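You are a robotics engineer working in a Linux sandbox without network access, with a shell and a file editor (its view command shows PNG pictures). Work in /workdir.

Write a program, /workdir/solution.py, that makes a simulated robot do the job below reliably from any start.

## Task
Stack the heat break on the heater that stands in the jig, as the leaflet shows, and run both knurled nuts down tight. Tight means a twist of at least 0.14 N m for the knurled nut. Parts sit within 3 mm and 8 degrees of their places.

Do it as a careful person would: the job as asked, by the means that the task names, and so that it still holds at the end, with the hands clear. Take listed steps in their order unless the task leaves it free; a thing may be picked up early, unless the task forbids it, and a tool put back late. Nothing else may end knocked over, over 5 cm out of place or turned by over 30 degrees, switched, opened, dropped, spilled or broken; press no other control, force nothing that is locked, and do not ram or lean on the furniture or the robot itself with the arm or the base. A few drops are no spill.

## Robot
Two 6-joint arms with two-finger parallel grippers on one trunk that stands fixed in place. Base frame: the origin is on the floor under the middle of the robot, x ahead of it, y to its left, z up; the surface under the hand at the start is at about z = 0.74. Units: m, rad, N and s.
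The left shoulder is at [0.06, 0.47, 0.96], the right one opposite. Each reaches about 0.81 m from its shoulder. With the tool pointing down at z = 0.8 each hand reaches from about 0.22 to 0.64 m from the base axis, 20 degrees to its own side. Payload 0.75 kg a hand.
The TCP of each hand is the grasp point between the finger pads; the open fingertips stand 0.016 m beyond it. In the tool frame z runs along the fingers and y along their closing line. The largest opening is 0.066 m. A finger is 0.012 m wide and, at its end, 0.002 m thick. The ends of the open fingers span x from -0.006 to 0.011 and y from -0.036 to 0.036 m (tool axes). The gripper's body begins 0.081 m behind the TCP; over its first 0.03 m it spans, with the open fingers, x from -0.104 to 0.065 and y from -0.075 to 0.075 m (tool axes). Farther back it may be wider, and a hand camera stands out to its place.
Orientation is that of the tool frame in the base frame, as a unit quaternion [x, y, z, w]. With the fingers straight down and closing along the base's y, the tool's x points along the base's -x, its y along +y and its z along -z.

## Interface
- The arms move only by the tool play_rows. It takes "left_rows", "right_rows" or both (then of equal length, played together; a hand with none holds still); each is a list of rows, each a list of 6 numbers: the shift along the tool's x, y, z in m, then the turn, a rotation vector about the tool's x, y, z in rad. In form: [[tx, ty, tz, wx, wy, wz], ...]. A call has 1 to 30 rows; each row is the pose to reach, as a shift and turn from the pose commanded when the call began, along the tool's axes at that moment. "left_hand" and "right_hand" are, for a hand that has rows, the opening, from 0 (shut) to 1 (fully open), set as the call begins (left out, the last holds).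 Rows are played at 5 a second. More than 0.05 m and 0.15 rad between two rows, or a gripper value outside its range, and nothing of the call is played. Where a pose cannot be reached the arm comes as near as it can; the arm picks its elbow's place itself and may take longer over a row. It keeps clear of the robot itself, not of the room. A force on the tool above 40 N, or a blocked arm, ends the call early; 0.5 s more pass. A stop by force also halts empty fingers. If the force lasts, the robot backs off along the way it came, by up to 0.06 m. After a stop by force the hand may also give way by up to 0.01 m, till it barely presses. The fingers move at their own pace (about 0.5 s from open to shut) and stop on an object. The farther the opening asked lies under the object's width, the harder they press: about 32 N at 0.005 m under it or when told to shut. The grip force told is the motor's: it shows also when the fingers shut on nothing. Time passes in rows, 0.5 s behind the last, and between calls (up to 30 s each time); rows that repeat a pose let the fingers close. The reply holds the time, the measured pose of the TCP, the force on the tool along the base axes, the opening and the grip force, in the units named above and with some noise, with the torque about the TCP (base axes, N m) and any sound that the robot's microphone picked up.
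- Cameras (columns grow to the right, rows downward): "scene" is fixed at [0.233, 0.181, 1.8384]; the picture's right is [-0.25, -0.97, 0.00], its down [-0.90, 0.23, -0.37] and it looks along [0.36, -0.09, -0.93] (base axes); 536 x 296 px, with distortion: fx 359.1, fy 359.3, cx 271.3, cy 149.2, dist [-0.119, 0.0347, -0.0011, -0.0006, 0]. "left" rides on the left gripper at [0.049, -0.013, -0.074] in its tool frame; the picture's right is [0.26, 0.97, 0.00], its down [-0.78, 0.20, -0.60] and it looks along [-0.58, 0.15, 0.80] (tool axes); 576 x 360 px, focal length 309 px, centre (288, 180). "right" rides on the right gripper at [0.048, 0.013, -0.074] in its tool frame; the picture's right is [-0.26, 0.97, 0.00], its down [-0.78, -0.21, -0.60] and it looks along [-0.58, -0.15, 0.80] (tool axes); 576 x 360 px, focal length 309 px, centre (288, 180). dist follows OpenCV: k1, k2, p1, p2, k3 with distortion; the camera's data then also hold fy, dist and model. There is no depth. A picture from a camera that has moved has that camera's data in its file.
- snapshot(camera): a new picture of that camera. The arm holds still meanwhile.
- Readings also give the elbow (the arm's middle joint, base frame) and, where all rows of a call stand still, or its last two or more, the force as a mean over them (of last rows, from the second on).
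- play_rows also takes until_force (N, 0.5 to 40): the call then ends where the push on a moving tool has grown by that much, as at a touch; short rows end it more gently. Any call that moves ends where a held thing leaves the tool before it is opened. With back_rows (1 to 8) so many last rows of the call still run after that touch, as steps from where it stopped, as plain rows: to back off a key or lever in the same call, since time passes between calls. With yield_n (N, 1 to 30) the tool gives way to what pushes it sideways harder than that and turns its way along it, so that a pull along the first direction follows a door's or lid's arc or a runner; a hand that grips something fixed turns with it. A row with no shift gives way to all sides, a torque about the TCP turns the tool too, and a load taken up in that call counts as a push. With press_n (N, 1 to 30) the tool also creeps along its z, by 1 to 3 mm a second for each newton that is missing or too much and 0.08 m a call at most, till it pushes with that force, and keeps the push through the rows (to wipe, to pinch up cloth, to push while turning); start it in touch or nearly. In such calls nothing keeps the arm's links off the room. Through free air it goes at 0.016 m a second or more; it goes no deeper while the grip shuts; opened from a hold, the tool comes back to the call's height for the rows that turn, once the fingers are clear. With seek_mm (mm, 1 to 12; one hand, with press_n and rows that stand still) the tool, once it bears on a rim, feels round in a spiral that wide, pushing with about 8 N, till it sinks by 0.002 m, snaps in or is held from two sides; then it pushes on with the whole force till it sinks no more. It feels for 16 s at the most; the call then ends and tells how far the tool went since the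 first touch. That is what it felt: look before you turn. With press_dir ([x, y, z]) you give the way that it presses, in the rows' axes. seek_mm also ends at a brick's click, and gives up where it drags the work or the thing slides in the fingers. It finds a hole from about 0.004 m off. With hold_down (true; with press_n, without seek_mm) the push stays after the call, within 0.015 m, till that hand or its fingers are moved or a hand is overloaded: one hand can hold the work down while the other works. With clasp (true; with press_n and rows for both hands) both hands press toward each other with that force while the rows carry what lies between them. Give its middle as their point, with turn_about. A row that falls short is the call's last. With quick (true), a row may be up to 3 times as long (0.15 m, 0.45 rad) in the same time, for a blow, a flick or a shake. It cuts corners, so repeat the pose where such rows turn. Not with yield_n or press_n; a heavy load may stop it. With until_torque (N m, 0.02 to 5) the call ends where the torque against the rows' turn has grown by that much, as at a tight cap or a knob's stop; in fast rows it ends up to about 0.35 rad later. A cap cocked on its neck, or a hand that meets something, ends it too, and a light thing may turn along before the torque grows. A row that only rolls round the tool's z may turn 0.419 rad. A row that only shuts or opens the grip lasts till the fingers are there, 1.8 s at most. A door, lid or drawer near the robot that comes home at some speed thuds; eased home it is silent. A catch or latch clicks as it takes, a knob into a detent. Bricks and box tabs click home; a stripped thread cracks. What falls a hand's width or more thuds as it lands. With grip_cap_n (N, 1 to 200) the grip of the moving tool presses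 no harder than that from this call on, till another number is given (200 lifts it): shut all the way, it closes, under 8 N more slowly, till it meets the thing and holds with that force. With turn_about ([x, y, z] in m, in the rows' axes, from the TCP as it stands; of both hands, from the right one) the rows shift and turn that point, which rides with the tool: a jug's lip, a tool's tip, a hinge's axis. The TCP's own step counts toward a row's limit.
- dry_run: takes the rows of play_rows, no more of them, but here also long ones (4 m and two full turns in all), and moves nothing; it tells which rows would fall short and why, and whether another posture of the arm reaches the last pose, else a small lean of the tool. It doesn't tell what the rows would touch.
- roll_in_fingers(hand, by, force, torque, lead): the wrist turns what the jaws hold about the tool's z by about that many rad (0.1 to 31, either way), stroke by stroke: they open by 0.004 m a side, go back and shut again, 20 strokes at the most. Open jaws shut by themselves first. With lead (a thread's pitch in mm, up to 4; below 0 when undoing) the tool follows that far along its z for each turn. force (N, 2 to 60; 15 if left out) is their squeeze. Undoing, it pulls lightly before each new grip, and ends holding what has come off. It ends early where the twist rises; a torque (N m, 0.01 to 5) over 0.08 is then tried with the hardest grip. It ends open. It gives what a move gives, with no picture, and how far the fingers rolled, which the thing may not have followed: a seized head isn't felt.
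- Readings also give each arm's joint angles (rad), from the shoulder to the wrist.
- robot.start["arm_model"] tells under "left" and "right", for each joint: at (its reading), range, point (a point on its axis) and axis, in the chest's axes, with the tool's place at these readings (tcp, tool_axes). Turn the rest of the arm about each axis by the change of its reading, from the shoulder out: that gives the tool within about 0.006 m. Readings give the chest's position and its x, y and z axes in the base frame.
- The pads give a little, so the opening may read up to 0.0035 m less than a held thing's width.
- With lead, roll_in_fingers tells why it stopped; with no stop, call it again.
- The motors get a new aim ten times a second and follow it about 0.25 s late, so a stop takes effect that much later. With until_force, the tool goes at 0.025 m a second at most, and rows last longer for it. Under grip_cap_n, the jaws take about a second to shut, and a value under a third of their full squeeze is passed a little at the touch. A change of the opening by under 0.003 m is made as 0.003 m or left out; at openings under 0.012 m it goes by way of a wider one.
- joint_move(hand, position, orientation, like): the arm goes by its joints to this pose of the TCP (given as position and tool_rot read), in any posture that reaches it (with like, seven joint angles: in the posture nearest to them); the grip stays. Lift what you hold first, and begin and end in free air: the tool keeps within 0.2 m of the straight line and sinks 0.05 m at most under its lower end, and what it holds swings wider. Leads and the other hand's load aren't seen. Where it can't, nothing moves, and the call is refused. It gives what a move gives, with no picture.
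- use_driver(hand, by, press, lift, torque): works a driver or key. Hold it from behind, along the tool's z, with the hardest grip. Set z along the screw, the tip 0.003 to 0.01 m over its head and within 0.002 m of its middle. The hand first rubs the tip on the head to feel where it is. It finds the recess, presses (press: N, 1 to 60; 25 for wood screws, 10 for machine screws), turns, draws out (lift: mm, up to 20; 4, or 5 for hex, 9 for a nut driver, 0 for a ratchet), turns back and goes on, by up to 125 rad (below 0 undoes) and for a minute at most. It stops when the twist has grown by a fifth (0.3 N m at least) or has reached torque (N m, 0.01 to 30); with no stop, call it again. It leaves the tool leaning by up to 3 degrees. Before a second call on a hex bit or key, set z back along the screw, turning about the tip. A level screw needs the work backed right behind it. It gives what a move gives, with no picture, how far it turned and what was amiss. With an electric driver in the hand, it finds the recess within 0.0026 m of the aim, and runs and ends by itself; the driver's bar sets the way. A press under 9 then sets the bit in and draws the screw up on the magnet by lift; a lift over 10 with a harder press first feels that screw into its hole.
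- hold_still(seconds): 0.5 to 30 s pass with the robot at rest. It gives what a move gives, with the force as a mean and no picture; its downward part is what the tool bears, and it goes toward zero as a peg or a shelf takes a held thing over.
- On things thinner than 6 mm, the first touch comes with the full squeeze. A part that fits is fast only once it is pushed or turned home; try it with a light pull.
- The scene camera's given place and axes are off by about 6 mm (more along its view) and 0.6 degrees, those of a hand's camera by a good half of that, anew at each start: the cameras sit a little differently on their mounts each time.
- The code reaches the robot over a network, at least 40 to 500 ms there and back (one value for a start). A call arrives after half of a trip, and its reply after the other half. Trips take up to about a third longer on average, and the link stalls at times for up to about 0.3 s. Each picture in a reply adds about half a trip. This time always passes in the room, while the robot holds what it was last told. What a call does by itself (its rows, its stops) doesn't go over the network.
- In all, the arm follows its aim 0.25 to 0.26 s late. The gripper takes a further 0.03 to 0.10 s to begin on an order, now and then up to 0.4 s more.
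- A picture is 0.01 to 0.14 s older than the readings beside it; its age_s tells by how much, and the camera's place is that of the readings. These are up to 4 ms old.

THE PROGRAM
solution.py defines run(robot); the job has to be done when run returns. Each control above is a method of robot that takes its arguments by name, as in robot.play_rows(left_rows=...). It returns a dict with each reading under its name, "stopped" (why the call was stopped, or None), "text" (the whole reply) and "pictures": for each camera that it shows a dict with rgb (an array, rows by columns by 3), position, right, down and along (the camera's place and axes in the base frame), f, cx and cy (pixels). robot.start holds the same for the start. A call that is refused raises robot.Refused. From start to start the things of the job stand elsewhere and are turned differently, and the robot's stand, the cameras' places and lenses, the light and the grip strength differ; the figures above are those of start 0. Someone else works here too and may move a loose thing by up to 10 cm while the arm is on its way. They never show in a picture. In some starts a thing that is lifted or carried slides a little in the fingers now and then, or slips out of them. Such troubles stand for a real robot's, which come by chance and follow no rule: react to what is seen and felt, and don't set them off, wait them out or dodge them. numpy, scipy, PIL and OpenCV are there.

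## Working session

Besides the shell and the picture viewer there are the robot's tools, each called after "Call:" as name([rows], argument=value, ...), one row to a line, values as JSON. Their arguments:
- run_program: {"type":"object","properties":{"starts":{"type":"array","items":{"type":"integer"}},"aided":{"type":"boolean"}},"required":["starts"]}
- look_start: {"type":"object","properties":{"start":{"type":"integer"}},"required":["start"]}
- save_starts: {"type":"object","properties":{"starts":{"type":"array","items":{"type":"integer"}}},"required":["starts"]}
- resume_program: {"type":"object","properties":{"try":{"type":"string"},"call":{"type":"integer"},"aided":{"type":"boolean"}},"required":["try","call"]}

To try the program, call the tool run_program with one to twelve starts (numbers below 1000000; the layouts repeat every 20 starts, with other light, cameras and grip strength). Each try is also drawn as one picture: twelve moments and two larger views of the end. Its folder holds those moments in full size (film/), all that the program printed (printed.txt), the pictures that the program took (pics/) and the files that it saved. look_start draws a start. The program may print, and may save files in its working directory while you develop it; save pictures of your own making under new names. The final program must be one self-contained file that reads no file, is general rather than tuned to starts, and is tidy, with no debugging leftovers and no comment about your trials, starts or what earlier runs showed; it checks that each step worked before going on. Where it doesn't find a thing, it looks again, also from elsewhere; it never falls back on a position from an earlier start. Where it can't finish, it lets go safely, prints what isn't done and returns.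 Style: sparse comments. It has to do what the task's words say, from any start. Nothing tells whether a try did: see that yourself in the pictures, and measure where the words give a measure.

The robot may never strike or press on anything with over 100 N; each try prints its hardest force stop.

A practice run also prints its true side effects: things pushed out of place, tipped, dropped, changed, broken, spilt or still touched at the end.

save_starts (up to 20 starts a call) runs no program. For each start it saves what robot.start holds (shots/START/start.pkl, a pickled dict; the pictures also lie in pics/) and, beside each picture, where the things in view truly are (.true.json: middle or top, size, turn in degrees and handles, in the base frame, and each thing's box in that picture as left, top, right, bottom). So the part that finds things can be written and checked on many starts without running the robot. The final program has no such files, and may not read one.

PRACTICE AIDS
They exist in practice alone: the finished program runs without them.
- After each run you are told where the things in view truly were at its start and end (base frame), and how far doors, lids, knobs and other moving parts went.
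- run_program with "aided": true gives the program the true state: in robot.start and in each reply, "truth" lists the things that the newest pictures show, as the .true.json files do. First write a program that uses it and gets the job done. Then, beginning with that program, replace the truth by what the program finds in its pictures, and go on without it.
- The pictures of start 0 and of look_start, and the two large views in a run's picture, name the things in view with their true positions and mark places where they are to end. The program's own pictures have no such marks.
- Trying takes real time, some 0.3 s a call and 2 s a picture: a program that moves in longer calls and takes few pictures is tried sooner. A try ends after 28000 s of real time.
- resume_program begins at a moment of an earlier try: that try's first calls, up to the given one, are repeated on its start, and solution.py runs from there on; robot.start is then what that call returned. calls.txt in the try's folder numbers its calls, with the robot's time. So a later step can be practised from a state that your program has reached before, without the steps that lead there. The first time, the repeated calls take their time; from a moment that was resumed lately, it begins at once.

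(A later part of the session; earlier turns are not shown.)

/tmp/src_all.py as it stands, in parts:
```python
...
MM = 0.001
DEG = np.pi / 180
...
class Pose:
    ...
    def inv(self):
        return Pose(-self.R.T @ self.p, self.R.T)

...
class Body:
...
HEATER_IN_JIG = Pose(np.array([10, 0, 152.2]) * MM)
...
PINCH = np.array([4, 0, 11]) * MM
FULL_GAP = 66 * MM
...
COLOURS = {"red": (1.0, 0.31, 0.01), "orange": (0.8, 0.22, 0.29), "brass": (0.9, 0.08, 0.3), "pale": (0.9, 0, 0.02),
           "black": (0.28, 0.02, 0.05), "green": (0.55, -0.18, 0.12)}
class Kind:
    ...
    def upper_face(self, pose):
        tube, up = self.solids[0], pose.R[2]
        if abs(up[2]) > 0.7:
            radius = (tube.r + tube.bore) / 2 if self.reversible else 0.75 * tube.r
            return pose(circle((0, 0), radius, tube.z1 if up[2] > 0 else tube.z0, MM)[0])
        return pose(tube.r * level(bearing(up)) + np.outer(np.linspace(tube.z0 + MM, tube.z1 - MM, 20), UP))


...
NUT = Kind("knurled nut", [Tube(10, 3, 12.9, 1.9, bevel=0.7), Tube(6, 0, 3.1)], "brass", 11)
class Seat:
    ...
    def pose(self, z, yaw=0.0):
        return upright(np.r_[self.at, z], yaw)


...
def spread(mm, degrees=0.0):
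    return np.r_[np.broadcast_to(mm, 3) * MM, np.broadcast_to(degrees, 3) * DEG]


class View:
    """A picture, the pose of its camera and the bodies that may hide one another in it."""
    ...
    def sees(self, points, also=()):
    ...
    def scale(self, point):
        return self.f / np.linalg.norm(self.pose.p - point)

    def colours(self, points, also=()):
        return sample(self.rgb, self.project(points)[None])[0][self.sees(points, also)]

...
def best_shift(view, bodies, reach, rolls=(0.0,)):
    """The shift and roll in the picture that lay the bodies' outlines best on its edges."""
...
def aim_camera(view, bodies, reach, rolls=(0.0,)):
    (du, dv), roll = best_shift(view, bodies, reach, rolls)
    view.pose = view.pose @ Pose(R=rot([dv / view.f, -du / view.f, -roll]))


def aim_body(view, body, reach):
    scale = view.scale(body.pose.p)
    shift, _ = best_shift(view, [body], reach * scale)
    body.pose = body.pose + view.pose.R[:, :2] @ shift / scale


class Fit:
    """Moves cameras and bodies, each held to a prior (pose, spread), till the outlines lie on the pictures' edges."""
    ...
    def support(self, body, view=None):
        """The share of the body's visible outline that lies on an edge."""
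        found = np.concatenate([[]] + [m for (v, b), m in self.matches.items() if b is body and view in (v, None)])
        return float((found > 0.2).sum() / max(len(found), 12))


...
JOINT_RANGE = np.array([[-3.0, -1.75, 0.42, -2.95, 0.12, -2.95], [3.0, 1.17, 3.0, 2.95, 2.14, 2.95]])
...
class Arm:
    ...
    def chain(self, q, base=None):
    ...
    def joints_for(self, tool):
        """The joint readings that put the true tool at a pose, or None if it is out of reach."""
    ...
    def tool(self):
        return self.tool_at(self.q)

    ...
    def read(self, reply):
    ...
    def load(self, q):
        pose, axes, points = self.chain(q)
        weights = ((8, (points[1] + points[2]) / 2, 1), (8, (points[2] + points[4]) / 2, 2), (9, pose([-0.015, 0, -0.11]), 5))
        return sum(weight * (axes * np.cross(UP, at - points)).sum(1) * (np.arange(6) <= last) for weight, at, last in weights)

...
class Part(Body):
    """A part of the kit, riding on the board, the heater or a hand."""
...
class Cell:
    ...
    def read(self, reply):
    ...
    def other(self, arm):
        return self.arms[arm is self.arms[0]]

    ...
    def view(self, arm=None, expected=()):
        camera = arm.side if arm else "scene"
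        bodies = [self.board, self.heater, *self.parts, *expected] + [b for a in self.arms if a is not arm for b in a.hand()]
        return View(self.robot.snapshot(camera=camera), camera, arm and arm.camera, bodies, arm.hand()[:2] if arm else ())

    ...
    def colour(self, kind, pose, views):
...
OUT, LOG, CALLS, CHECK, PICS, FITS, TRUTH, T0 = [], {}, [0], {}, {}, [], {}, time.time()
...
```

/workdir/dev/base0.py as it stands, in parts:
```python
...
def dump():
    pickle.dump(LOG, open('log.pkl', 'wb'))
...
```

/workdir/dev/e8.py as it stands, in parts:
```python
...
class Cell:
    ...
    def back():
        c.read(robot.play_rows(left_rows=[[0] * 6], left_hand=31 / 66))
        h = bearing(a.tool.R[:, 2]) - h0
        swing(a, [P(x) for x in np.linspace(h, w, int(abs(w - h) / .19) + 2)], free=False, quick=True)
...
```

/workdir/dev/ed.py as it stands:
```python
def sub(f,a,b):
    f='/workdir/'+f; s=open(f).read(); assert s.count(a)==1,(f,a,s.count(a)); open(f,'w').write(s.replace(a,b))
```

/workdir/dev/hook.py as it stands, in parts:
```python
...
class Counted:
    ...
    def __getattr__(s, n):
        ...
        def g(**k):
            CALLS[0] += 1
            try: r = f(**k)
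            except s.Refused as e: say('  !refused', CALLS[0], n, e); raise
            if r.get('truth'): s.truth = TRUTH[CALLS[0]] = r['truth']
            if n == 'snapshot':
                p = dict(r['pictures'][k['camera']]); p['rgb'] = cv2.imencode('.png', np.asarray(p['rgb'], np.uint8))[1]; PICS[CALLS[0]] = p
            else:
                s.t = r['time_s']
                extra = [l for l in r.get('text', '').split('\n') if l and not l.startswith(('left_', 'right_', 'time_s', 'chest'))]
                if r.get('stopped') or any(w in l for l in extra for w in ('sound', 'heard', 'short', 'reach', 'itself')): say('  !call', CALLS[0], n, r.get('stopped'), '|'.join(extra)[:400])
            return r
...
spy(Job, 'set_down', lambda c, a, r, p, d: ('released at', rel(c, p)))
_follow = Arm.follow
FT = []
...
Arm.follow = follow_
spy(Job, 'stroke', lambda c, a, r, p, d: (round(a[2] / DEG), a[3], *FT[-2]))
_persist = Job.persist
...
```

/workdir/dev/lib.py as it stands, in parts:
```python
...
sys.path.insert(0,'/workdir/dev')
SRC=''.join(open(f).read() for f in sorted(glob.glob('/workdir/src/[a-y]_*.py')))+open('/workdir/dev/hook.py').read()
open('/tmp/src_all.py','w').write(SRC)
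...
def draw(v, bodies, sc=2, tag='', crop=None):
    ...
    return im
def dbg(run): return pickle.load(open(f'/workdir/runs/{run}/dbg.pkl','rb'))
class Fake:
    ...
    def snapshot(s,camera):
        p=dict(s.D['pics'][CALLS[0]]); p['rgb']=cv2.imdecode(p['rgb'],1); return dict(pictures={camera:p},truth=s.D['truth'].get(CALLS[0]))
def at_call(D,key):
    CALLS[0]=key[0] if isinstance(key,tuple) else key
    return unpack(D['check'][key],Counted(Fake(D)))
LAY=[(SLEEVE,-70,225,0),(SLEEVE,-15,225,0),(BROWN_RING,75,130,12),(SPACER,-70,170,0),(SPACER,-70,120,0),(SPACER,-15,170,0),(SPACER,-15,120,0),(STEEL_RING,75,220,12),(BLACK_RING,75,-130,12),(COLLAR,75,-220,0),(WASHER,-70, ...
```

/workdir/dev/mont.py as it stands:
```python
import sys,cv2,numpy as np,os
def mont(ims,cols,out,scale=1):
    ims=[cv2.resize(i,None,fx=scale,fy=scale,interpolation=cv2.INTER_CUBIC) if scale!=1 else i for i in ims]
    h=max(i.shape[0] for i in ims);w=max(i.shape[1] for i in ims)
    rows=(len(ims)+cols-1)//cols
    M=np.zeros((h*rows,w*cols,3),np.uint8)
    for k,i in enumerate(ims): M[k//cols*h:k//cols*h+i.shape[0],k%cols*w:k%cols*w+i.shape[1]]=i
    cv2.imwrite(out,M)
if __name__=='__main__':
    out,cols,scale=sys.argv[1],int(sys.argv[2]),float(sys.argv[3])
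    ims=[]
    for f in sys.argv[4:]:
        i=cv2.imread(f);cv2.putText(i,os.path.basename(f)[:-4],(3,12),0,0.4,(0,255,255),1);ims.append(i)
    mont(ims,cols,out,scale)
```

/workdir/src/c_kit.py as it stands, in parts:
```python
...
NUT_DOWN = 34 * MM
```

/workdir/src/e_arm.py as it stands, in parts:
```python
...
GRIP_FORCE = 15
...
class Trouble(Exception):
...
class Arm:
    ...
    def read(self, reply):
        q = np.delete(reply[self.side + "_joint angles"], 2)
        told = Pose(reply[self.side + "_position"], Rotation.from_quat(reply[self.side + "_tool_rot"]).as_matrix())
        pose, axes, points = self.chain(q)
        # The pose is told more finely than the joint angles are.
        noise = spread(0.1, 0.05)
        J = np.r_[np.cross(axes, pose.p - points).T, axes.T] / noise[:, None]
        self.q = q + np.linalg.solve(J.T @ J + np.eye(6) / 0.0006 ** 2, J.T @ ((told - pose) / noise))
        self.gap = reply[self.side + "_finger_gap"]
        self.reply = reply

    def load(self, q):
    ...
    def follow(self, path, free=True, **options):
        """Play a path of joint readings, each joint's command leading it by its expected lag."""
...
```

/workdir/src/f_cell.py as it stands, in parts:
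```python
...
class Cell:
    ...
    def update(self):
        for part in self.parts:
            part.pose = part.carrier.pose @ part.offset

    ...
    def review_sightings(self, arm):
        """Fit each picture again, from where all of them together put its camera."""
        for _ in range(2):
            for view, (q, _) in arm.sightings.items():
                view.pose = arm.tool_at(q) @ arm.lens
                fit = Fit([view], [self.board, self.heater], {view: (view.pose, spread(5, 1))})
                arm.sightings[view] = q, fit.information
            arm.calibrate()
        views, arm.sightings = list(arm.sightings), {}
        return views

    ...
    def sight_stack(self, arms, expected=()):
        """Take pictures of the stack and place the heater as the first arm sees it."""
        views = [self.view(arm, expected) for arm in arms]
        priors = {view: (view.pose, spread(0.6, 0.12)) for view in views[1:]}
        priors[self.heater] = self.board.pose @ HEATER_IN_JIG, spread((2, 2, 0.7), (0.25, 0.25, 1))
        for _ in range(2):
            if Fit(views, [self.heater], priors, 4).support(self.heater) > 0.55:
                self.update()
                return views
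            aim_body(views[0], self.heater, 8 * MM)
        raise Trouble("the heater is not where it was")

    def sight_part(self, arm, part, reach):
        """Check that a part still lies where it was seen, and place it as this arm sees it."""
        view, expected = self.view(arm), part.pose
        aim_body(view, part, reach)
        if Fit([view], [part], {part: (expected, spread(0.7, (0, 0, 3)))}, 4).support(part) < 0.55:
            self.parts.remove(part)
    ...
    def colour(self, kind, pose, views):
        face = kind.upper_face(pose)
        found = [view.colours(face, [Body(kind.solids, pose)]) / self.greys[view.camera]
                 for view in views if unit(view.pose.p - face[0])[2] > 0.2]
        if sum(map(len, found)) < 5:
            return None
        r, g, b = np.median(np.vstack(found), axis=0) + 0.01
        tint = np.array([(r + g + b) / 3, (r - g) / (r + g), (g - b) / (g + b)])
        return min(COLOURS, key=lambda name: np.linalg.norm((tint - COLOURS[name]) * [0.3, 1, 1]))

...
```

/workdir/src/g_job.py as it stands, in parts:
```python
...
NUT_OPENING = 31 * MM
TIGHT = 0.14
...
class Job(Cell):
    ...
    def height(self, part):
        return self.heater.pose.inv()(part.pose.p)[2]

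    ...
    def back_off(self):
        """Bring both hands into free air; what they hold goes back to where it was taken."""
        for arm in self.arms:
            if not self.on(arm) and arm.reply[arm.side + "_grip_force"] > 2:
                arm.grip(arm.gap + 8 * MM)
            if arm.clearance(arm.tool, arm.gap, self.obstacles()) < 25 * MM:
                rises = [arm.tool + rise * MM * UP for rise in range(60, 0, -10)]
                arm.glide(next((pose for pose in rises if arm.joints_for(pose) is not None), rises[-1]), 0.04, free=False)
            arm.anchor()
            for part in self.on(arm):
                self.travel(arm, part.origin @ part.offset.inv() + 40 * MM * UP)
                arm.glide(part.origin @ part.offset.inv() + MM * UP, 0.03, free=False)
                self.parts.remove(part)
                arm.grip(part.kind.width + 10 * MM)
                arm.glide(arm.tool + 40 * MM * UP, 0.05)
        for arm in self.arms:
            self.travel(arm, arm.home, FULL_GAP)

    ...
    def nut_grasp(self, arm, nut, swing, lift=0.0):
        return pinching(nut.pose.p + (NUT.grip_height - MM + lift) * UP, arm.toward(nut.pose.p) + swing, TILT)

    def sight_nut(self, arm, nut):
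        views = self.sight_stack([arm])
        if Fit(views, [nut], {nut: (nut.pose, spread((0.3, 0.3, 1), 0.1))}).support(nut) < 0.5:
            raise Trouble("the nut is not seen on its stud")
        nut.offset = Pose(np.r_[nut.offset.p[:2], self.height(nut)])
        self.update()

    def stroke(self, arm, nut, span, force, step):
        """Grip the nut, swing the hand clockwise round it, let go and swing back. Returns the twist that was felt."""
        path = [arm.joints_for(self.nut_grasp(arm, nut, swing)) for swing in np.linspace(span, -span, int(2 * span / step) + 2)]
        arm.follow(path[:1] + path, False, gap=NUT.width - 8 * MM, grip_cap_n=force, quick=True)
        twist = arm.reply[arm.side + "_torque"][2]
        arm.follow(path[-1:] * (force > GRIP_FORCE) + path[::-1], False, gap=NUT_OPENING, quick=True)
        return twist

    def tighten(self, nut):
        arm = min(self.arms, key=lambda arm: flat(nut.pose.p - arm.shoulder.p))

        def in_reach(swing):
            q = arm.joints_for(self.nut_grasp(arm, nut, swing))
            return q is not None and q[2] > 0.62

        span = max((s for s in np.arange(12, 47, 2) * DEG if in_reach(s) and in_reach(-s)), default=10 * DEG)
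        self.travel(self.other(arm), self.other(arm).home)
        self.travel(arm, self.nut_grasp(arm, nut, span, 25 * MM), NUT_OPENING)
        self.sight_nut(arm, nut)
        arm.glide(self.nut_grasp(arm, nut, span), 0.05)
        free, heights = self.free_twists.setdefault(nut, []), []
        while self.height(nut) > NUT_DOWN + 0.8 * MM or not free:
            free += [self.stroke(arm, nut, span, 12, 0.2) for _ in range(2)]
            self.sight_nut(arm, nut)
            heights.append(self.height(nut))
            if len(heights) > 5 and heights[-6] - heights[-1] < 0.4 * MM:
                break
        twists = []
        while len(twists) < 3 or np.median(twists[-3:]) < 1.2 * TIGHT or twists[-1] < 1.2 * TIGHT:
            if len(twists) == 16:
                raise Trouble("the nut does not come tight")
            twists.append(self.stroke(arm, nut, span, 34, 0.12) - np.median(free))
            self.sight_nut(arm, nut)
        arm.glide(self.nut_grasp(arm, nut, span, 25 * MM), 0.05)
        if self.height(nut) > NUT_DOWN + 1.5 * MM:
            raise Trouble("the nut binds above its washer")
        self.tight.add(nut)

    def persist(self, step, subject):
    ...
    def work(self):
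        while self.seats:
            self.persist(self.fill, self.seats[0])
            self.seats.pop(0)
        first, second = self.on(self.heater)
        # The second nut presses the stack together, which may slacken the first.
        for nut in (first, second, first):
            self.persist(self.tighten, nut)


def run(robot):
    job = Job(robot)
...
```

View /workdir/pics/m.png

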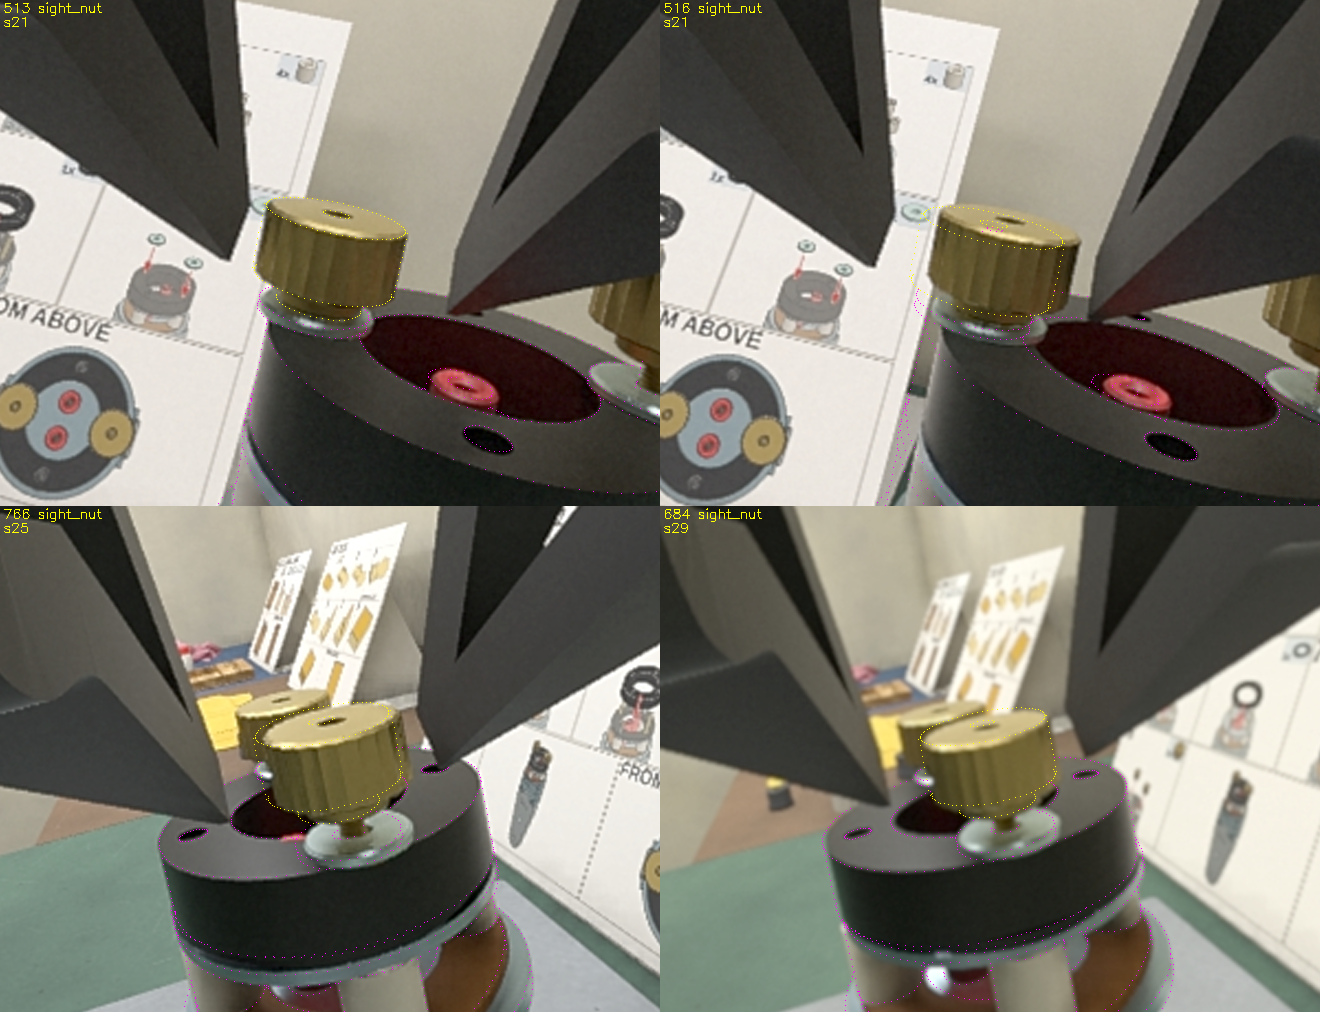

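```bash
cd /workdir && cat > /tmp/t1.py <<'E'
exec(open('/workdir/dev/lib.py').read())
for s in (21,25,29):
    D=dbg(f'021_start{s}'); R={}
    for k in D['check']:
        if isinstance(k,tuple):
            job,a=at_call(D,k); arm=a[0] if isinstance(a[0],Arm) else a[0].carrier if isinstance(a[0],Part) else a[1][0]
            r=job.robot.snapshot(camera=arm.side); d=View(r,arm.side).pose@arm.mount.inv()-arm.chain(arm.q)[0]
            R.setdefault(k[1],[]).append((np.linalg.norm(d[:3])/MM,np.linalg.norm(d[3:])/DEG))
            if (s,k[0]) in((21,515),(25,765),(29,683)): print(s,k,d[:3]/MM,d[3:]/DEG)
    for k,v in R.items(): print(s,k,len(v),np.percentile(v,[50,90,99,100],axis=0).T.round(2).tolist())
E
python3 /tmp/t1.py
```

```text
21 (515, 'sight_nut') [ 0.4  -0.13 -0.11] [-0.01  0.02 -0.06]
21 sight_part 28 [[0.38, 0.51, 0.58, 0.61], [0.11, 0.18, 0.19, 0.19]]
21 sight_load 48 [[0.33, 0.64, 1.11, 1.17], [0.1, 0.15, 0.26, 0.28]]
21 find_on_pin 14 [[0.44, 0.61, 1.33, 1.44], [0.13, 0.17, 0.49, 0.54]]
21 sight_nut 112 [[0.36, 0.61, 1.08, 1.97], [0.09, 0.19, 0.3, 0.47]]
25 (765, 'sight_nut') [-0.36  0.12 -0.14] [-0.03 -0.01  0.11]
25 sight_part 28 [[0.32, 0.48, 0.72, 0.77], [0.1, 0.15, 0.17, 0.18]]
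25 sight_load 61 [[0.28, 0.48, 0.89, 1.28], [0.09, 0.12, 0.15, 0.17]]
25 find_on_pin 14 [[0.39, 0.58, 0.72, 0.73], [0.09, 0.14, 0.15, 0.15]]
25 sight_nut 91 [[0.33, 0.52, 0.69, 1.08], [0.08, 0.13, 0.15, 0.17]]
29 (683, 'sight_nut') [ 0.02 -0.13  0.02] [ 0.    0.05 -0.01]
29 sight_part 28 [[0.3, 0.62, 0.68, 0.69], [0.05, 0.09, 0.26, 0.28]]
29 sight_load 54 [[0.26, 0.41, 1.22, 1.66], [0.05, 0.08, 0.14, 0.15]]
29 find_on_pin 14 [[0.3, 0.51, 0.9, 0.95], [0.04, 0.07, 0.22, 0.25]]
29 sight_nut 66 [[0.26, 0.43, 0.81, 0.95], [0.06, 0.1, 0.19, 0.23]]
```

```bash
cd /workdir && cat > /tmp/t1.py <<'E'
exec(open('/workdir/dev/lib.py').read())
D=dbg(f'021_start21')
for c in (509,512,515):
    job,(arm,nut)=at_call(D,(c,'sight_nut')); v=job.view(arm); H0=job.heater.pose
    print(c,'heater vs jig',(H0-job.board.pose@HEATER_IN_JIG)/spread(1,1), 'pinch',(arm.tool(PINCH)-nut.pose.p)/MM, 'shift',best_shift(v,[nut],25),best_shift(v,[job.heater],25),best_shift(v,[job.heater,*job.parts],25))
    print([(x['name'],x['centre'],x['yaw'],x['tilt']) for x in D['truth'][c+1] if 'heat' in x['name'] or 'nut' in x['name']])
E
python3 /tmp/t1.py
```

```text
509 heater vs jig [ 0.42  0.93  0.3   0.57 -0.1   0.02] pinch [-0.58 -0.46  8.49] shift (array([ 3, -1]), 0.0) (array([ 3, -1]), 0.0) (array([ 3, -1]), 0.0)
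[('knurled nut', [0.554, -0.03, 0.946], -113.0, 0), ('knurled nut', [0.554, 0.015, 0.942], -14.0, 0), ('upright heater', [0.554, -0.008, 0.85], -90.0, 0), ('heat break kit board', [0.544, -0.008, 0.798], -90.0, 0)]
512 heater vs jig [ 0.05  1.53  0.26  0.2  -0.16  0.48] pinch [-0.43  0.    8.94] shift (array([ 5, -1]), 0.0) (array([ 7, -1]), 0.0) (array([ 5, -1]), 0.0)
[('knurled nut', [0.554, -0.03, 0.946], -113.0, 0), ('knurled nut', [0.554, 0.015, 0.942], -97.0, 0), ('upright heater', [0.554, -0.008, 0.85], -91.0, 0), ('heat break kit board', [0.544, -0.008, 0.798], -90.0, 0)]
515 heater vs jig [-0.31  3.06 -0.48  0.27  0.11  0.04] pinch [-0.7   0.51  9.72] shift (array([-7,  1]), 0.0) (array([-9,  1]), 0.0) (array([-9,  1]), 0.0)
[('knurled nut', [0.554, -0.03, 0.946], -113.0, 0), ('knurled nut', [0.554, 0.015, 0.942], -105.0, 0), ('upright heater', [0.554, -0.008, 0.85], -91.0, 0), ('heat break kit board', [0.544, -0.008, 0.798], -90.0, 0)]
```

```bash
cd /workdir && cat > /tmp/t1.py <<'E'
exec(open('/workdir/dev/lib.py').read())
for s in eval(sys.argv[1]):
    D=dbg(f'021_start{s}'); R=[]
    for k in list(D['check'])[::2]:
        if isinstance(k,tuple) and k[1] in('sight_nut','sight_load'):
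            job,a=at_call(D,k); arms=[a[0]] if isinstance(a[0],Arm) else [a[0].carrier,job.other(a[0].carrier)]
            views=[job.view(x) for x in arms]; P=[v.pose for v in views]; H=job.heater; H0=H.pose; o=[]
            for aim in (0,1):
                H.pose=H0
                for v,p in zip(views,P): v.pose=p
                priors = {view: (view.pose, spread(0.6, 0.12)) for view in views[1:]}
                priors[H] = job.board.pose @ HEATER_IN_JIG, spread((2, 2, 0.7), (0.25, 0.25, 1))
                if aim:
                    aim_body(views[0],H,8*MM)
                    for v in views[1:]: aim_camera(v,[H],12)
                f=Fit(views,[H],priors,2.5 if aim else 4); o.append(min(f.support(H,v) for v in views))
            R.append((k[0],*o))
    R=np.array(R); print(s,len(R),R[:,1:].min(0),R[:,1:].mean(0),R[abs(R[:,1]-R[:,2])>.06].round(2).tolist())
E
python3 /tmp/t1.py "(21,23,25)" & python3 /tmp/t1.py "(27,29,20)"; wait
```

```text
27 84 [0.72 0.73] [0.82 0.82] []
29 58 [0. 0.] [0.68 0.68] []
20 58 [0.55 0.54] [0.79 0.79] []
21 82 [0.53 0.68] [0.79 0.79] [[515.0, 0.53, 0.74]]
23 75 [0.43 0.66] [0.8  0.81] [[176.0, 0.43, 0.89]]
25 75 [0.54 0.54] [0.77 0.77] []
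```

```bash
cd /workdir && grep -n 'take_stock\|STEP' runs/021_start24/out.txt | tail -8 | cut -c1-100; python3 - <<'E'
import pickle
D=pickle.load(open('/workdir/runs/021_start24/dbg.pkl','rb')); print([k for k in D['pics'] if 440<k<465 or k<43])
E
```

```text
176:  548 take_stock found 0 of 1 []
177:STEP 548 fill 13 knurled nut t 1009.00 real 1537
179:  591 take_stock found 0 of 1 []
180:STEP 591 fill 13 knurled nut t 1108.90 real 1629
182:  634 take_stock found 0 of 1 []
183:STEP 634 fill 13 knurled nut t 1208.70 real 1719
185:  677 take_stock found 0 of 1 []
186:STEP 677 fill 13 knurled nut t 1305.50 real 1809
[5, 7, 9, 11, 15, 19, 21, 23, 26, 28, 30, 34, 38, 40, 42, 447, 449, 451, 453, 456, 458, 460, 462]
```

```bash
cd /workdir && grep -n ' 0\.00/\|/0\.00' runs/021_start*/out.txt | cut -c1-230; cat >> dev/lib.py <<'E'
def old_view(job,D,call):
    """rebuild the View of a recorded picture with the job's present calibration"""
    p=D['pics'][call]; CALLS[0]=call-1
    best=None
    for arm in job.arms:
        P=View(dict(pictures={'x':dict(p,rgb=np.zeros((4,4,3)))}),'x').pose@arm.mount.inv()
        e=arm.errors; arm.errors=0*e; R=JOINT_RANGE.copy(); JOINT_RANGE[0]-=.12; JOINT_RANGE[1]+=.12; q=arm.joints_for(P); JOINT_RANGE[:]=R; arm.errors=e
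        f0=D['pics'][min(k for k in D['pics'] if 'dist' not in D['pics'][k])]['f']
        if (abs(p['f']-f0)<1e-9)==(arm is job.arms[0]) and q is not None: best=arm,q
    arm,q=best; o=job.other(arm); q0,qo=arm.q,o.q; arm.q=q; o.q=o.joints_for(o.home); arm.gap=o.gap=FULL_GAP
    v=job.view(arm); arm.q,o.q=q0,qo; return v
E
cat > /tmp/t1.py <<'E'
exec(open('/workdir/dev/lib.py').read())
ims=[]
for s in range(20,30):
    D=dbg(f'021_start{s}'); k0=min(k for k in D['check'] if not isinstance(k,tuple)); job=at_call(D,k0); job.parts=[]
    views=[old_view(job,D,c) for c in D['pics'] if c<=k0 and 'dist' not in D['pics'][c]]
    out=[]
    for kind,*x in LAY:
        pose=job.board.pose@Pose(np.array(x)*MM)
        near = sorted(views, key=lambda v: -v.scale(pose.p) * v.sees(kind.upper_face(pose)).mean())[:4]
        col=job.colour(kind,pose,near); part=Part(kind,pose,job.board)
        fit = Fit(near, [part], {part: (pose, spread((2, 2, 0.15), (0.2, 0.2, 8)))})
        out.append('%.2f'%fit.support(part)+('' if col==kind.colour else '!'+str(col)))
        if kind is NUT and s in (24,29): ims+=[draw(v,[part],4,f'{s} {v.call} {fit.support(part,v):.2f}',50) for v in near]
    print(s,len(views),*out)
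mont(ims,8,'/workdir/pics/m.png')
E
python3 /tmp/t1.py
```

```text
runs/021_start29/out.txt:61:  177 sight_load 0.00/0.86 0.88/0.62 0.88/0.62 0.96/0.64 0.86/0.62 0.96/0.66 0.86/0.58 0.85/0.67 d [ 0.2 -0. 0.3 -0.1 -0. -0. ] at [23. 0.9 60. 0.5 0. ] T 0.1 0.2 -0.1 y-148.0 t1Traceback (most recent call last):
  File "/tmp/t1.py", line 5, in <module>
    views=[old_view(job,D,c) for c in D['pics'] if c<=k0 and 'dist' not in D['pics'][c]]
           ~~~~~~~~^^^^^^^^^
  File "<string>", line 36, in old_view
TypeError: cannot unpack non-iterable NoneType object
```

View /workdir/pics/m.png

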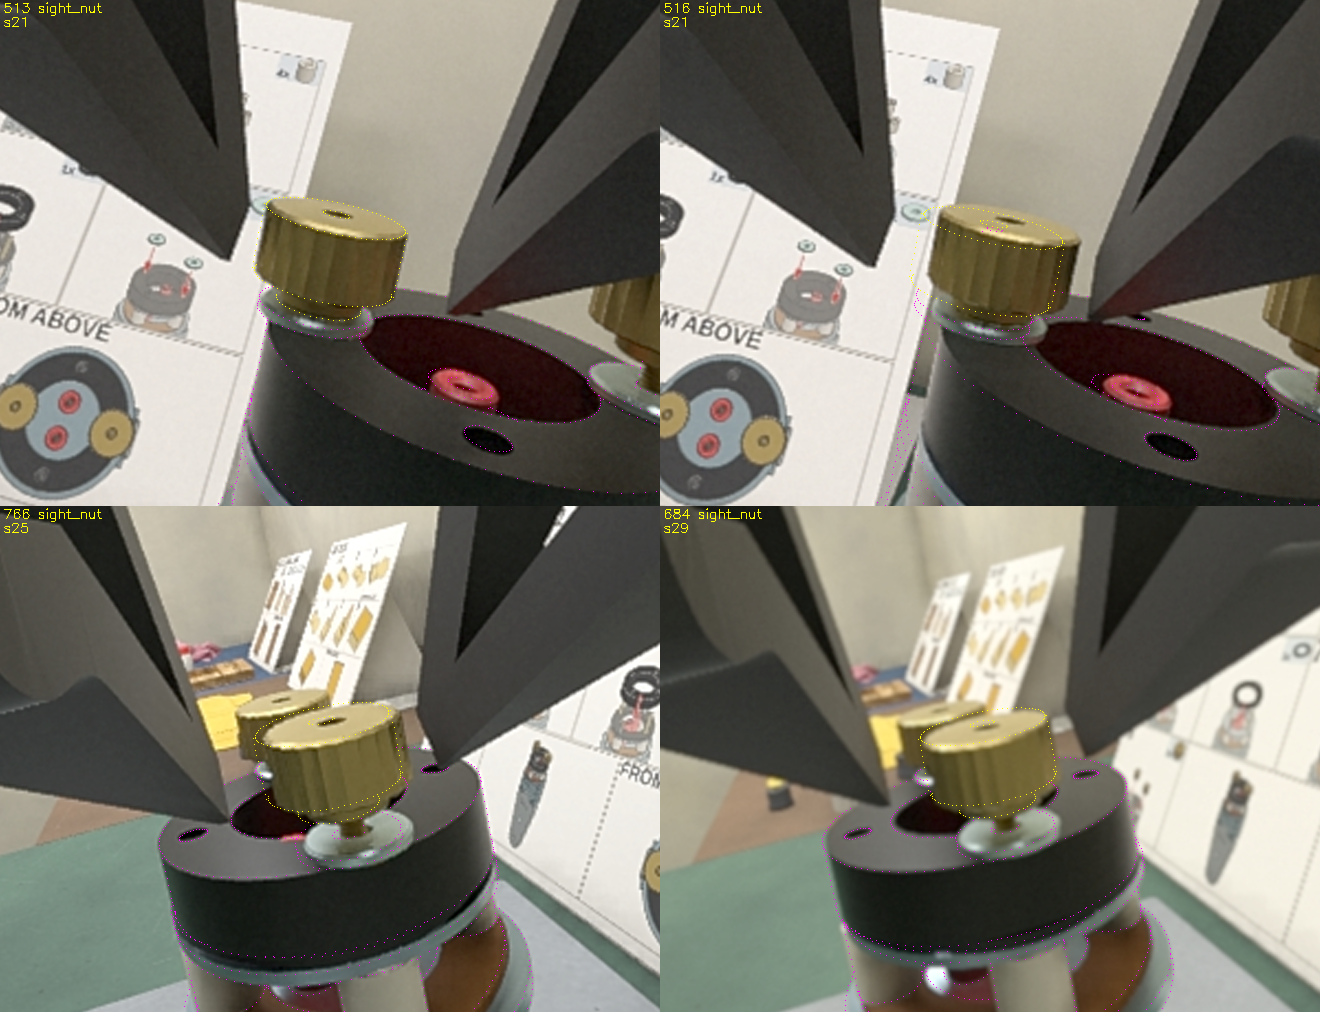

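```bash
cd /workdir && sed -n 5,9p runs/021_start24/calls.txt | cut -c1-120; python3 - <<'E'
import sys; sys.path.insert(0,'dev')
from ed import sub
sub('dev/lib.py',"def dbg(run): return pickle.load(open(f'/workdir/runs/{run}/dbg.pkl','rb'))","def dbg(run): return dict(pickle.load(open(f'/workdir/runs/{run}/dbg.pkl','rb')),calls={int(l.split()[0].strip(':.')):l for l in open(f'/workdir/runs/{run}/calls.txt') if l.split() and l.split()[0].strip(':.').isdigit()})")
sub('dev/lib.py',"""        f0=D['pics'][min(k for k in D['pics'] if 'dist' not in D['pics'][k])]['f']
        if (abs(p['f']-f0)<1e-9)==(arm is job.arms[0]) and q""","""        if arm.side in D['calls'][call] and q""")
E
python3 /tmp/t1.py
```

```text
5 8.0 s snapshot
6 12.2 s play_rows
7 12.2 s snapshot
8 16.4 s play_rows
9 16.5 s snapshotTraceback (most recent call last):
  File "/tmp/t1.py", line 5, in <module>
    views=[old_view(job,D,c) for c in D['pics'] if c<=k0 and 'dist' not in D['pics'][c]]
           ~~~~~~~~^^^^^^^^^
  File "<string>", line 35, in old_view
TypeError: cannot unpack non-iterable NoneType object
```

```bash
cd /workdir && ls runs/021_start24/pics | head -4; python3 - <<'E'
import sys; sys.path.insert(0,'dev')
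from ed import sub
s=open('dev/lib.py').read().split('\n')
s=[l if not l.startswith('def dbg') else "def dbg(run): return pickle.load(open(f'/workdir/runs/{run}/dbg.pkl','rb'))" for l in s]
open('dev/lib.py','w').write('\n'.join(s))
sub('dev/lib.py',"arm.side in D['calls'][call] and q","arm.side==p.get('camera','left' if p['position'][1]>0 else 'right') and q")
sub('dev/hook.py',"p = dict(r['pictures'][k['camera']]);","p = dict(r['pictures'][k['camera']], camera=k['camera']);")
E
python3 /tmp/t1.py
```

```text
000_left.json
000_left.png
000_right.json
000_right.png
20 14 0.99 0.96 0.98 0.91 0.86 0.92 0.93 0.94 0.91 0.93 0.94 0.97 0.92 0.96
21 15 0.98 0.99 0.99 0.88 0.86 0.89 0.90 0.87 0.91 0.91 0.96 0.97 0.91 0.93
22 15 0.98 1.00 0.97 0.84 0.89 0.87 0.90 0.90 0.91 0.92 0.97 0.97 0.91 0.94
23 16 0.89 0.87 0.92 0.83 0.86 0.86 0.88 0.86 0.84 0.86 0.94 0.98 0.93 0.93
24 14 0.94 0.94 0.98 0.87 0.83 0.88 0.90 0.93 0.80 0.86 0.93 0.97 0.89!pale 0.91
25 14 0.98 0.98 0.99 0.89 0.88 0.93 0.92 0.93 0.90 0.93 0.93 0.98 0.91 0.97
26 16 0.93 0.91 0.87 0.82 0.84 0.80 0.87 0.84 0.88 0.95 0.98 0.97 0.91 0.95
27 15 0.97 0.99 0.97 0.87 0.88 0.88 0.89 0.92 0.91 0.94 0.95 0.98 0.94 0.93
28 15 1.00 1.00 0.98 0.89 0.89 0.90 0.91 0.94 0.86 0.86 0.96 0.98 0.88 0.89
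29 16 0.99 0.99 0.97 0.86 0.84 0.89 0.90 0.94 0.86 0.86 0.91 0.97 0.86!pale 0.93
```

View /workdir/pics/m.png

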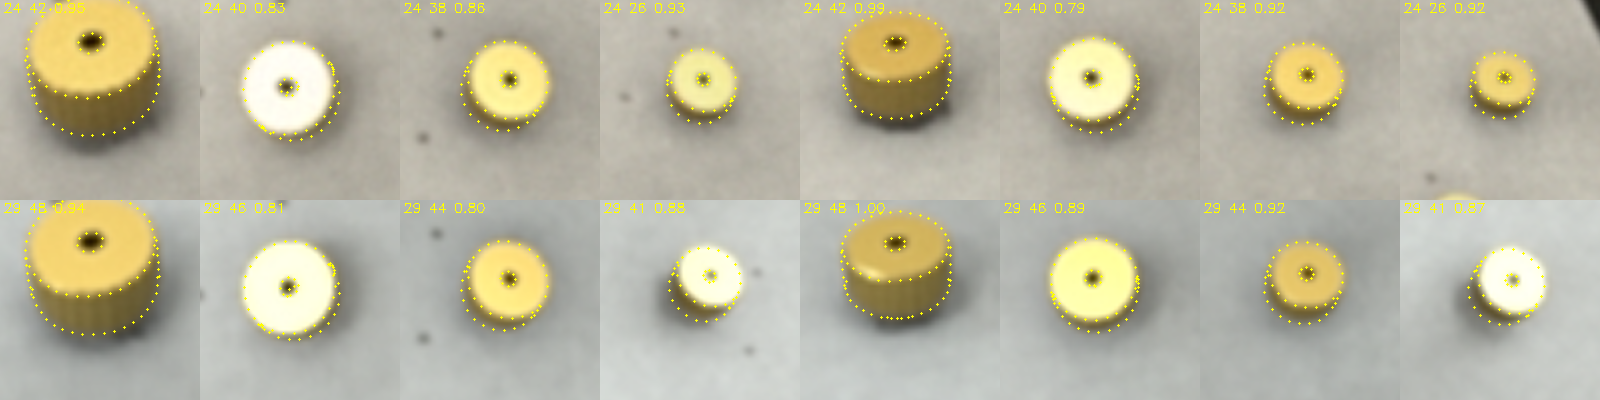

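```bash
cd /workdir && cat > /tmp/t1.py <<'E'
exec(open('/workdir/dev/lib.py').read())
T={}
for run in sorted(glob.glob('/workdir/runs/021_*'))+sorted(glob.glob('/workdir/runs/019_*')):
    D=dbg(run.split('/')[-1]); ks=sorted(k for k in D['check'] if not isinstance(k,tuple)); k1=min(k[0] for k in D['check'] if isinstance(k,tuple)); job=at_call(D,ks[0] or ks[1]); job.parts=[]
    views=[]
    for c in D['pics']:
        if c<k1 and 'dist' not in D['pics'][c]:
            try: views.append(old_view(job,D,c))
            except TypeError: pass
    for kind,*x in LAY:
        pose=job.board.pose@Pose(np.array(x)*MM); face=kind.upper_face(pose)
        near = sorted(views, key=lambda v: -v.scale(pose.p) * v.sees(face).mean())[:4]
        T.setdefault(kind.name,[]).append([(v.colours(face,[Body(kind.solids,pose)]),job.greys[v.camera]) for v in near])
pickle.dump(T,open('/tmp/tints.pkl','wb'))
E
python3 /tmp/t1.py; cat > /tmp/t2.py <<'E'
exec(open('/workdir/dev/lib.py').read())
T=pickle.load(open('/tmp/tints.pkl','rb')); K={k.name:k for k,*x in LAY}
def pooled(L): return np.median(np.vstack([c/g for c,g in L]),0)
def darker(L):
    c=np.vstack([c/g for c,g in L]); return np.percentile(c,20,axis=0)
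for rule in (pooled,darker):
  print(rule.__name__)
  for n,LL in T.items():
    t=[];m=[]
    for L in LL:
        r,g,b=rule(L)+.01; t.append([(r+g+b)/3,(r-g)/(r+g),(g-b)/(g+b)]); d={c:np.linalg.norm((t[-1]-np.array(v))*[.3,1,1]) for c,v in COLOURS.items()}; own=d.pop(K[n].colour); m.append((round(min(d.values())-own,2),min(d,key=d.get)))
    print('  ',n,np.min(t,0),np.median(t,0),np.max(t,0),min(m))
E
python3 /tmp/t2.py | sed 's/np.float64//'
```

```text
pooled
   red sleeve [ 1.04  0.23 -0.01] [1.13 0.31 0.01] [1.26 0.37 0.02] ((0.15), 'pale')
   brown fibre ring [0.83 0.19 0.27] [0.87 0.2  0.28] [0.95 0.22 0.3 ] ((0.07), 'brass')
   ceramic spacer [ 1.51 -0.04 -0.02] [ 1.72 -0.01  0.  ] [2.05 0.02 0.02] ((0.1), 'red')
   steel backing ring [ 1.1  -0.04 -0.01] [ 1.18 -0.04 -0.  ] [ 1.27 -0.03  0.  ] ((0.16), 'green')
   black fibre ring [0.32 0.   0.04] [0.35 0.01 0.05] [0.42 0.02 0.06] ((0.11), 'pale')
   black collar [0.3  0.   0.03] [0.32 0.01 0.05] [0.37 0.02 0.06] ((0.13), 'pale')
   washer [ 1.52 -0.05 -0.04] [ 1.73 -0.02 -0.01] [1.95 0.01 0.02] ((0.11), 'red')
   knurled nut [1.08 0.01 0.15] [1.23 0.06 0.25] [1.46 0.08 0.27] ((-0.03), 'pale')
darker
   red sleeve [0.89 0.24 0.  ] [1.04 0.34 0.02] [1.16 0.41 0.02] ((0.17), 'pale')
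   brown fibre ring [0.73 0.19 0.27] [0.8  0.2  0.29] [0.85 0.22 0.3 ] ((0.08), 'brass')
   ceramic spacer [ 1.48 -0.03 -0.02] [ 1.67 -0.01  0.  ] [1.98 0.02 0.03] ((0.11), 'red')
   steel backing ring [ 0.97 -0.05 -0.01] [ 1.06 -0.04 -0.  ] [ 1.12 -0.03  0.01] ((0.16), 'green')
   black fibre ring [ 0.27 -0.01  0.04] [0.31 0.01 0.05] [0.36 0.02 0.06] ((0.13), 'pale')
   black collar [0.26 0.   0.04] [0.29 0.01 0.05] [0.34 0.02 0.07] ((0.15), 'pale')
   washer [ 1.25 -0.06 -0.03] [ 1.46 -0.04  0.01] [1.89 0.01 0.03] ((0.12), 'red')
   knurled nut [0.92 0.04 0.24] [1.09 0.07 0.28] [1.27 0.08 0.3 ] ((0.09), 'orange')
```

```bash
cd /workdir && python3 - <<'E'
import sys; sys.path.insert(0,'dev')
from ed import sub
C,F,J='src/c_kit.py','src/f_cell.py','src/g_job.py'
sub(F,'''        r, g, b = np.median(np.vstack(found), axis=0) + 0.01
''','''        # Glare only ever brightens, so the darker samples tell the colour.
        r, g, b = np.percentile(np.vstack(found), 20, axis=0) + 0.01
''')
sub(F,'''        for _ in range(2):
            if Fit(views, [self.heater], priors, 4).support(self.heater) > 0.55:
                self.update()
                return views
            aim_body(views[0], self.heater, 8 * MM)
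        raise Trouble("the heater is not where it was")
''','''        aim_body(views[0], self.heater, 8 * MM)
        for view in views[1:]:
            aim_camera(view, [self.heater], 12)
        if Fit(views, [self.heater], priors).support(self.heater) < 0.45:
            raise Trouble("the heater is not where it was")
        self.update()
        return views
''')
s=open(J).read()
a=s.index('    def stroke('); b=s.index('    def tighten(')
s=s[:a]+'''    def stroke(self, arm, nut, span, force, readings):
        """Grip the nut, swing the hand clockwise round it, let go and swing back. Returns the greatest twist felt."""
        swings = np.linspace(span, -span, max(int(span / (5 * DEG)) + 1, readings + 1))
        path, twists = [arm.joints_for(self.nut_grasp(arm, nut, swing)) for swing in swings], []
        arm.follow(path[:1] + path[:len(path) - readings + 1], False, gap=NUT.width - 8 * MM, grip_cap_n=force, quick=True)
        for q in path[len(path) - readings + 1:]:
            twists.append(arm.twist)
            arm.follow([q], False, quick=True)
        twists.append(arm.twist)
        arm.follow(path[-1:] * (force > GRIP_FORCE) + path[::-1], False, gap=NUT_OPENING, quick=True)
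        return max(twists)

'''+s[b:]
open(J,'w').write(s)
sub(J,'''        while self.height(nut) > NUT_DOWN + 0.8 * MM or not free:
            free += [self.stroke(arm, nut, span, 12, 0.2) for _ in range(2)]''','''        while self.height(nut) > NUT_DOWN + 0.5 * MM or len(free) < 6:
            free += [self.stroke(arm, nut, span, 12, 1) for _ in range(2)]''')
sub(J,'''        twists = []
        while len(twists) < 3 or np.median(twists[-3:]) < 1.2 * TIGHT or twists[-1] < 1.2 * TIGHT:
            if len(twists) == 16:
                raise Trouble("the nut does not come tight")
            twists.append(self.stroke(arm, nut, span, 34, 0.12) - np.median(free))
            self.sight_nut(arm, nut)
''','''        # On a nut that no longer turns, the twist comes and goes as the pads ride over the knurl.
        felt_tight = []
        while sum(felt_tight) < 4 and len(felt_tight) < 20:
            felt_tight.append(self.stroke(arm, nut, span, 34, 5) - np.median(free) > 1.1 * TIGHT)
            self.sight_nut(arm, nut)
''')
sub(J,'''        self.tight.add(nut)
''','''        if sum(felt_tight) > 1:
            self.tight.add(nut)
''')
sub(J,'''            self.persist(self.tighten, nut)
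''','''            self.persist(self.tighten, nut)
        if len(self.tight) < 2:
            raise Trouble("the fingers slip before the twist is reached")
''')
sub(J,'''arm.reply[arm.side + "_grip_force"] > 2''','''arm.squeeze > 2''')
sub('src/e_arm.py','''        self.gap = reply[self.side + "_finger_gap"]
        self.reply = reply
''','''        self.gap, self.squeeze = reply[self.side + "_finger_gap"], reply[self.side + "_grip_force"]
        self.twist = reply[self.side + "_torque"][2]
''')
sub('dev/hook.py','''_follow = Arm.follow''','''_read = Arm.read
def read_(s, r): _read(s, r); s.reply = {k: v for k, v in r.items() if k.startswith(s.side)}
Arm.read = read_
_follow = Arm.follow''')
sub('dev/hook.py',"(round(a[2] / DEG), a[3], *FT[-2]))","(round(a[2] / DEG), a[3], *FT[-2], 'tw', *[round(f[1][2] * 100) for f in FT[-1 - a[4]:-1]]))")
E
grep -B8 -A8 'slipped' runs/021_start27/out.txt | cut -c1-170; grep -n -A22 'fill 1 red' $(grep -c 'sight_load' runs/021_start*/out.txt | sort -t: -k2 -n | tail -1 | cut -d: -f1) | cut -c1-160 | head -5
```

```text
  350 set_down released at [ 0.5 -22.6 36.2 0.1 0. ]
  366 find_on_pin 0.78/0.82 0.90/0.98 [ 0.3 -22.3 31.8 0.3 0. ] T -0.3 -0.7 -1.0 y-160.0 t0
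STEP 368 fill 12 knurled nut t 692.60 real 1005
  368 choose_grasp right tilt 48.00 head 24.51
  370 sight_part 1.00 d [-0. 0.2 -0.3 -0. 0. -0. ] T -0.7 0.5 -1.0 y-90.0 t0
  375 sight_part 0.92 d [-0.1 -0.4 0.3 -0. 0. -0. ] T -0.6 0.9 -1.4 y-90.0 t0
  !call 378 play_rows stopped in row 6 (right hand): the held thing left the tool; the commanded pose is now the measured one right joints allow a turn about the tool's z
  368 pick gap None
PRINT 378 Trying again: the knurled nut slipped out of the fingers.
  401 take_stock found 2 of 2 [('knurled', -15, -185, 6, 0), ('knurled', -69, -185, 7, 0)]
STEP 401 fill 12 knurled nut t 766.10 real 1064
  401 choose_grasp right tilt 48.00 head 114.01
  404 sight_part 0.85 d [ 0.1 0.3 0.3 -0. -0. 0. ] T 0.2 0.4 -0.8 y-88.0 t0
  407 sight_part 0.92 d [-0.2 -0.1 -0.1 -0. -0. 0. ] T 0.4 0.6 -0.7 y-88.0 t0
  401 pick gap 17.80
  410 choose_descent 43.23 38.90
  412 sight_load 0.84/0.82 0.90/0.97 0.89/0.96 d [-0.3 -0.2 0.6 0.2 -0.3 -0. ] at [-1.6 24.1 59.6 0.3 0. ] T 0.6 -0.1 -0.3 y-160.0 t1
16:STEP 76 fill 1 red sleeve t 193.20 real 217
17-  76 choose_grasp left tilt 48.00 head -93.30
18-  77 sight_part 1.00 d [-0.5 -0.7 0. -0. 0. -0. ] T 0.8 1.0 -0.6 y-90.0 t0
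19-  84 sight_part 0.87 d [ 0.1 -0. 0. -0. 0. -0.1] T 0.7 1.0 -0.6 y-90.0 t0
20-  76 pick gap 8.50
```

```bash
cd /workdir && cat > dev/th.py <<'E'
import sys,glob,re
for f in sorted(glob.glob(f'/workdir/runs/{sys.argv[1]}_start*/out.txt')):
    for blk in open(f).read().split('STEP')[1:]:
        L=[re.search(r'at \[([^\]]*)\]',l)[1].split() for l in blk.split('\n') if ' sight_load ' in l and 'at [' in l]
        if len(L)>=int(sys.argv[2]):
            h=re.findall(r'choose_descent (\S+)',blk)
            print(f.split('/')[-2][9:],*blk.split()[2:4],h[-1:],' '.join('(%s,%s,%s)'%tuple(x[:3]) for x in L))
E
python3 dev/th.py 021 8
```

```text
22 1 red ['-20.32'] (-8.,-0.9,58.6) (-7.5,0.1,25.1) (-7.7,-0.6,20.4) (-8.4,0.3,25.8) (-7.5,0.3,25.1) (-6.9,-0.5,20.9) (-8.3,1.,28.4) (-7.5,-0.6,25.6) (-7.,-0.6,21.) (-5.9,0.2,29.6) (-7.4,0.1,24.9) (-6.9,-1.2,21.6) (-6.6,-0.9,28.7) (-6.8,-0.1,25.2) (-6.6,-0.1,21.) (-6.2,0.7,26.5) (-8.4,0.1,25.7) (-7.4,0.6,19.)
22 12 knurled ['43.30'] (-0.5,25.1,58.7) (-0.3,22.1,47.1) (0.8,23.2,42.) (-0.3,22.5,50.1) (-0.5,22.6,46.1) (0.1,22.6,41.9) (-0.2,22.8,50.3) (-0.3,22.7,49.7) (-0.2,22.8,43.) (-0.5,23.,49.1) (0.2,22.8,48.) (0.5,22.6,41.3)
23 6 ceramic ['-42.84'] (-0.6,21.3,60.6) (-0.7,22.9,44.7) (-0.4,21.8,42.5) (-1.5,22.5,50.6) (-0.,22.8,48.7) (0.2,22.9,41.8) (-0.5,22.7,5.8) (-0.4,22.5,5.5) (-0.4,22.5,5.5)
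23 11 washer ['42.74'] (1.6,-21.4,61.) (-0.3,-22.8,45.2) (-0.2,-22.,43.5) (-1.5,-21.9,48.9) (0.1,-22.2,47.3) (-0.2,-22.1,43.5) (-0.7,-24.1,49.8) (0.4,-22.3,46.8) (1.7,-21.1,44.2) (0.4,-22.3,51.) (-0.4,-22.,49.3) (0.2,-22.3,39.4)
25 10 washer ['31.06'] (1.7,21.9,59.5) (0.4,22.1,45.6) (0.3,22.8,43.3) (0.9,23.1,48.7) (-0.2,22.7,47.2) (0.1,24.5,43.9) (-1.,23.8,49.6) (0.2,22.6,47.9) (0.,22.4,39.6)
25 13 knurled ['43.00'] (0.3,-22.2,60.6) (0.1,-22.,46.3) (0.5,-21.2,42.9) (1.3,-22.2,50.3) (0.5,-22.2,46.4) (0.7,-21.5,42.9) (-0.4,-22.2,48.1) (-0.5,-22.5,46.1) (-0.4,-22.3,38.4)
```

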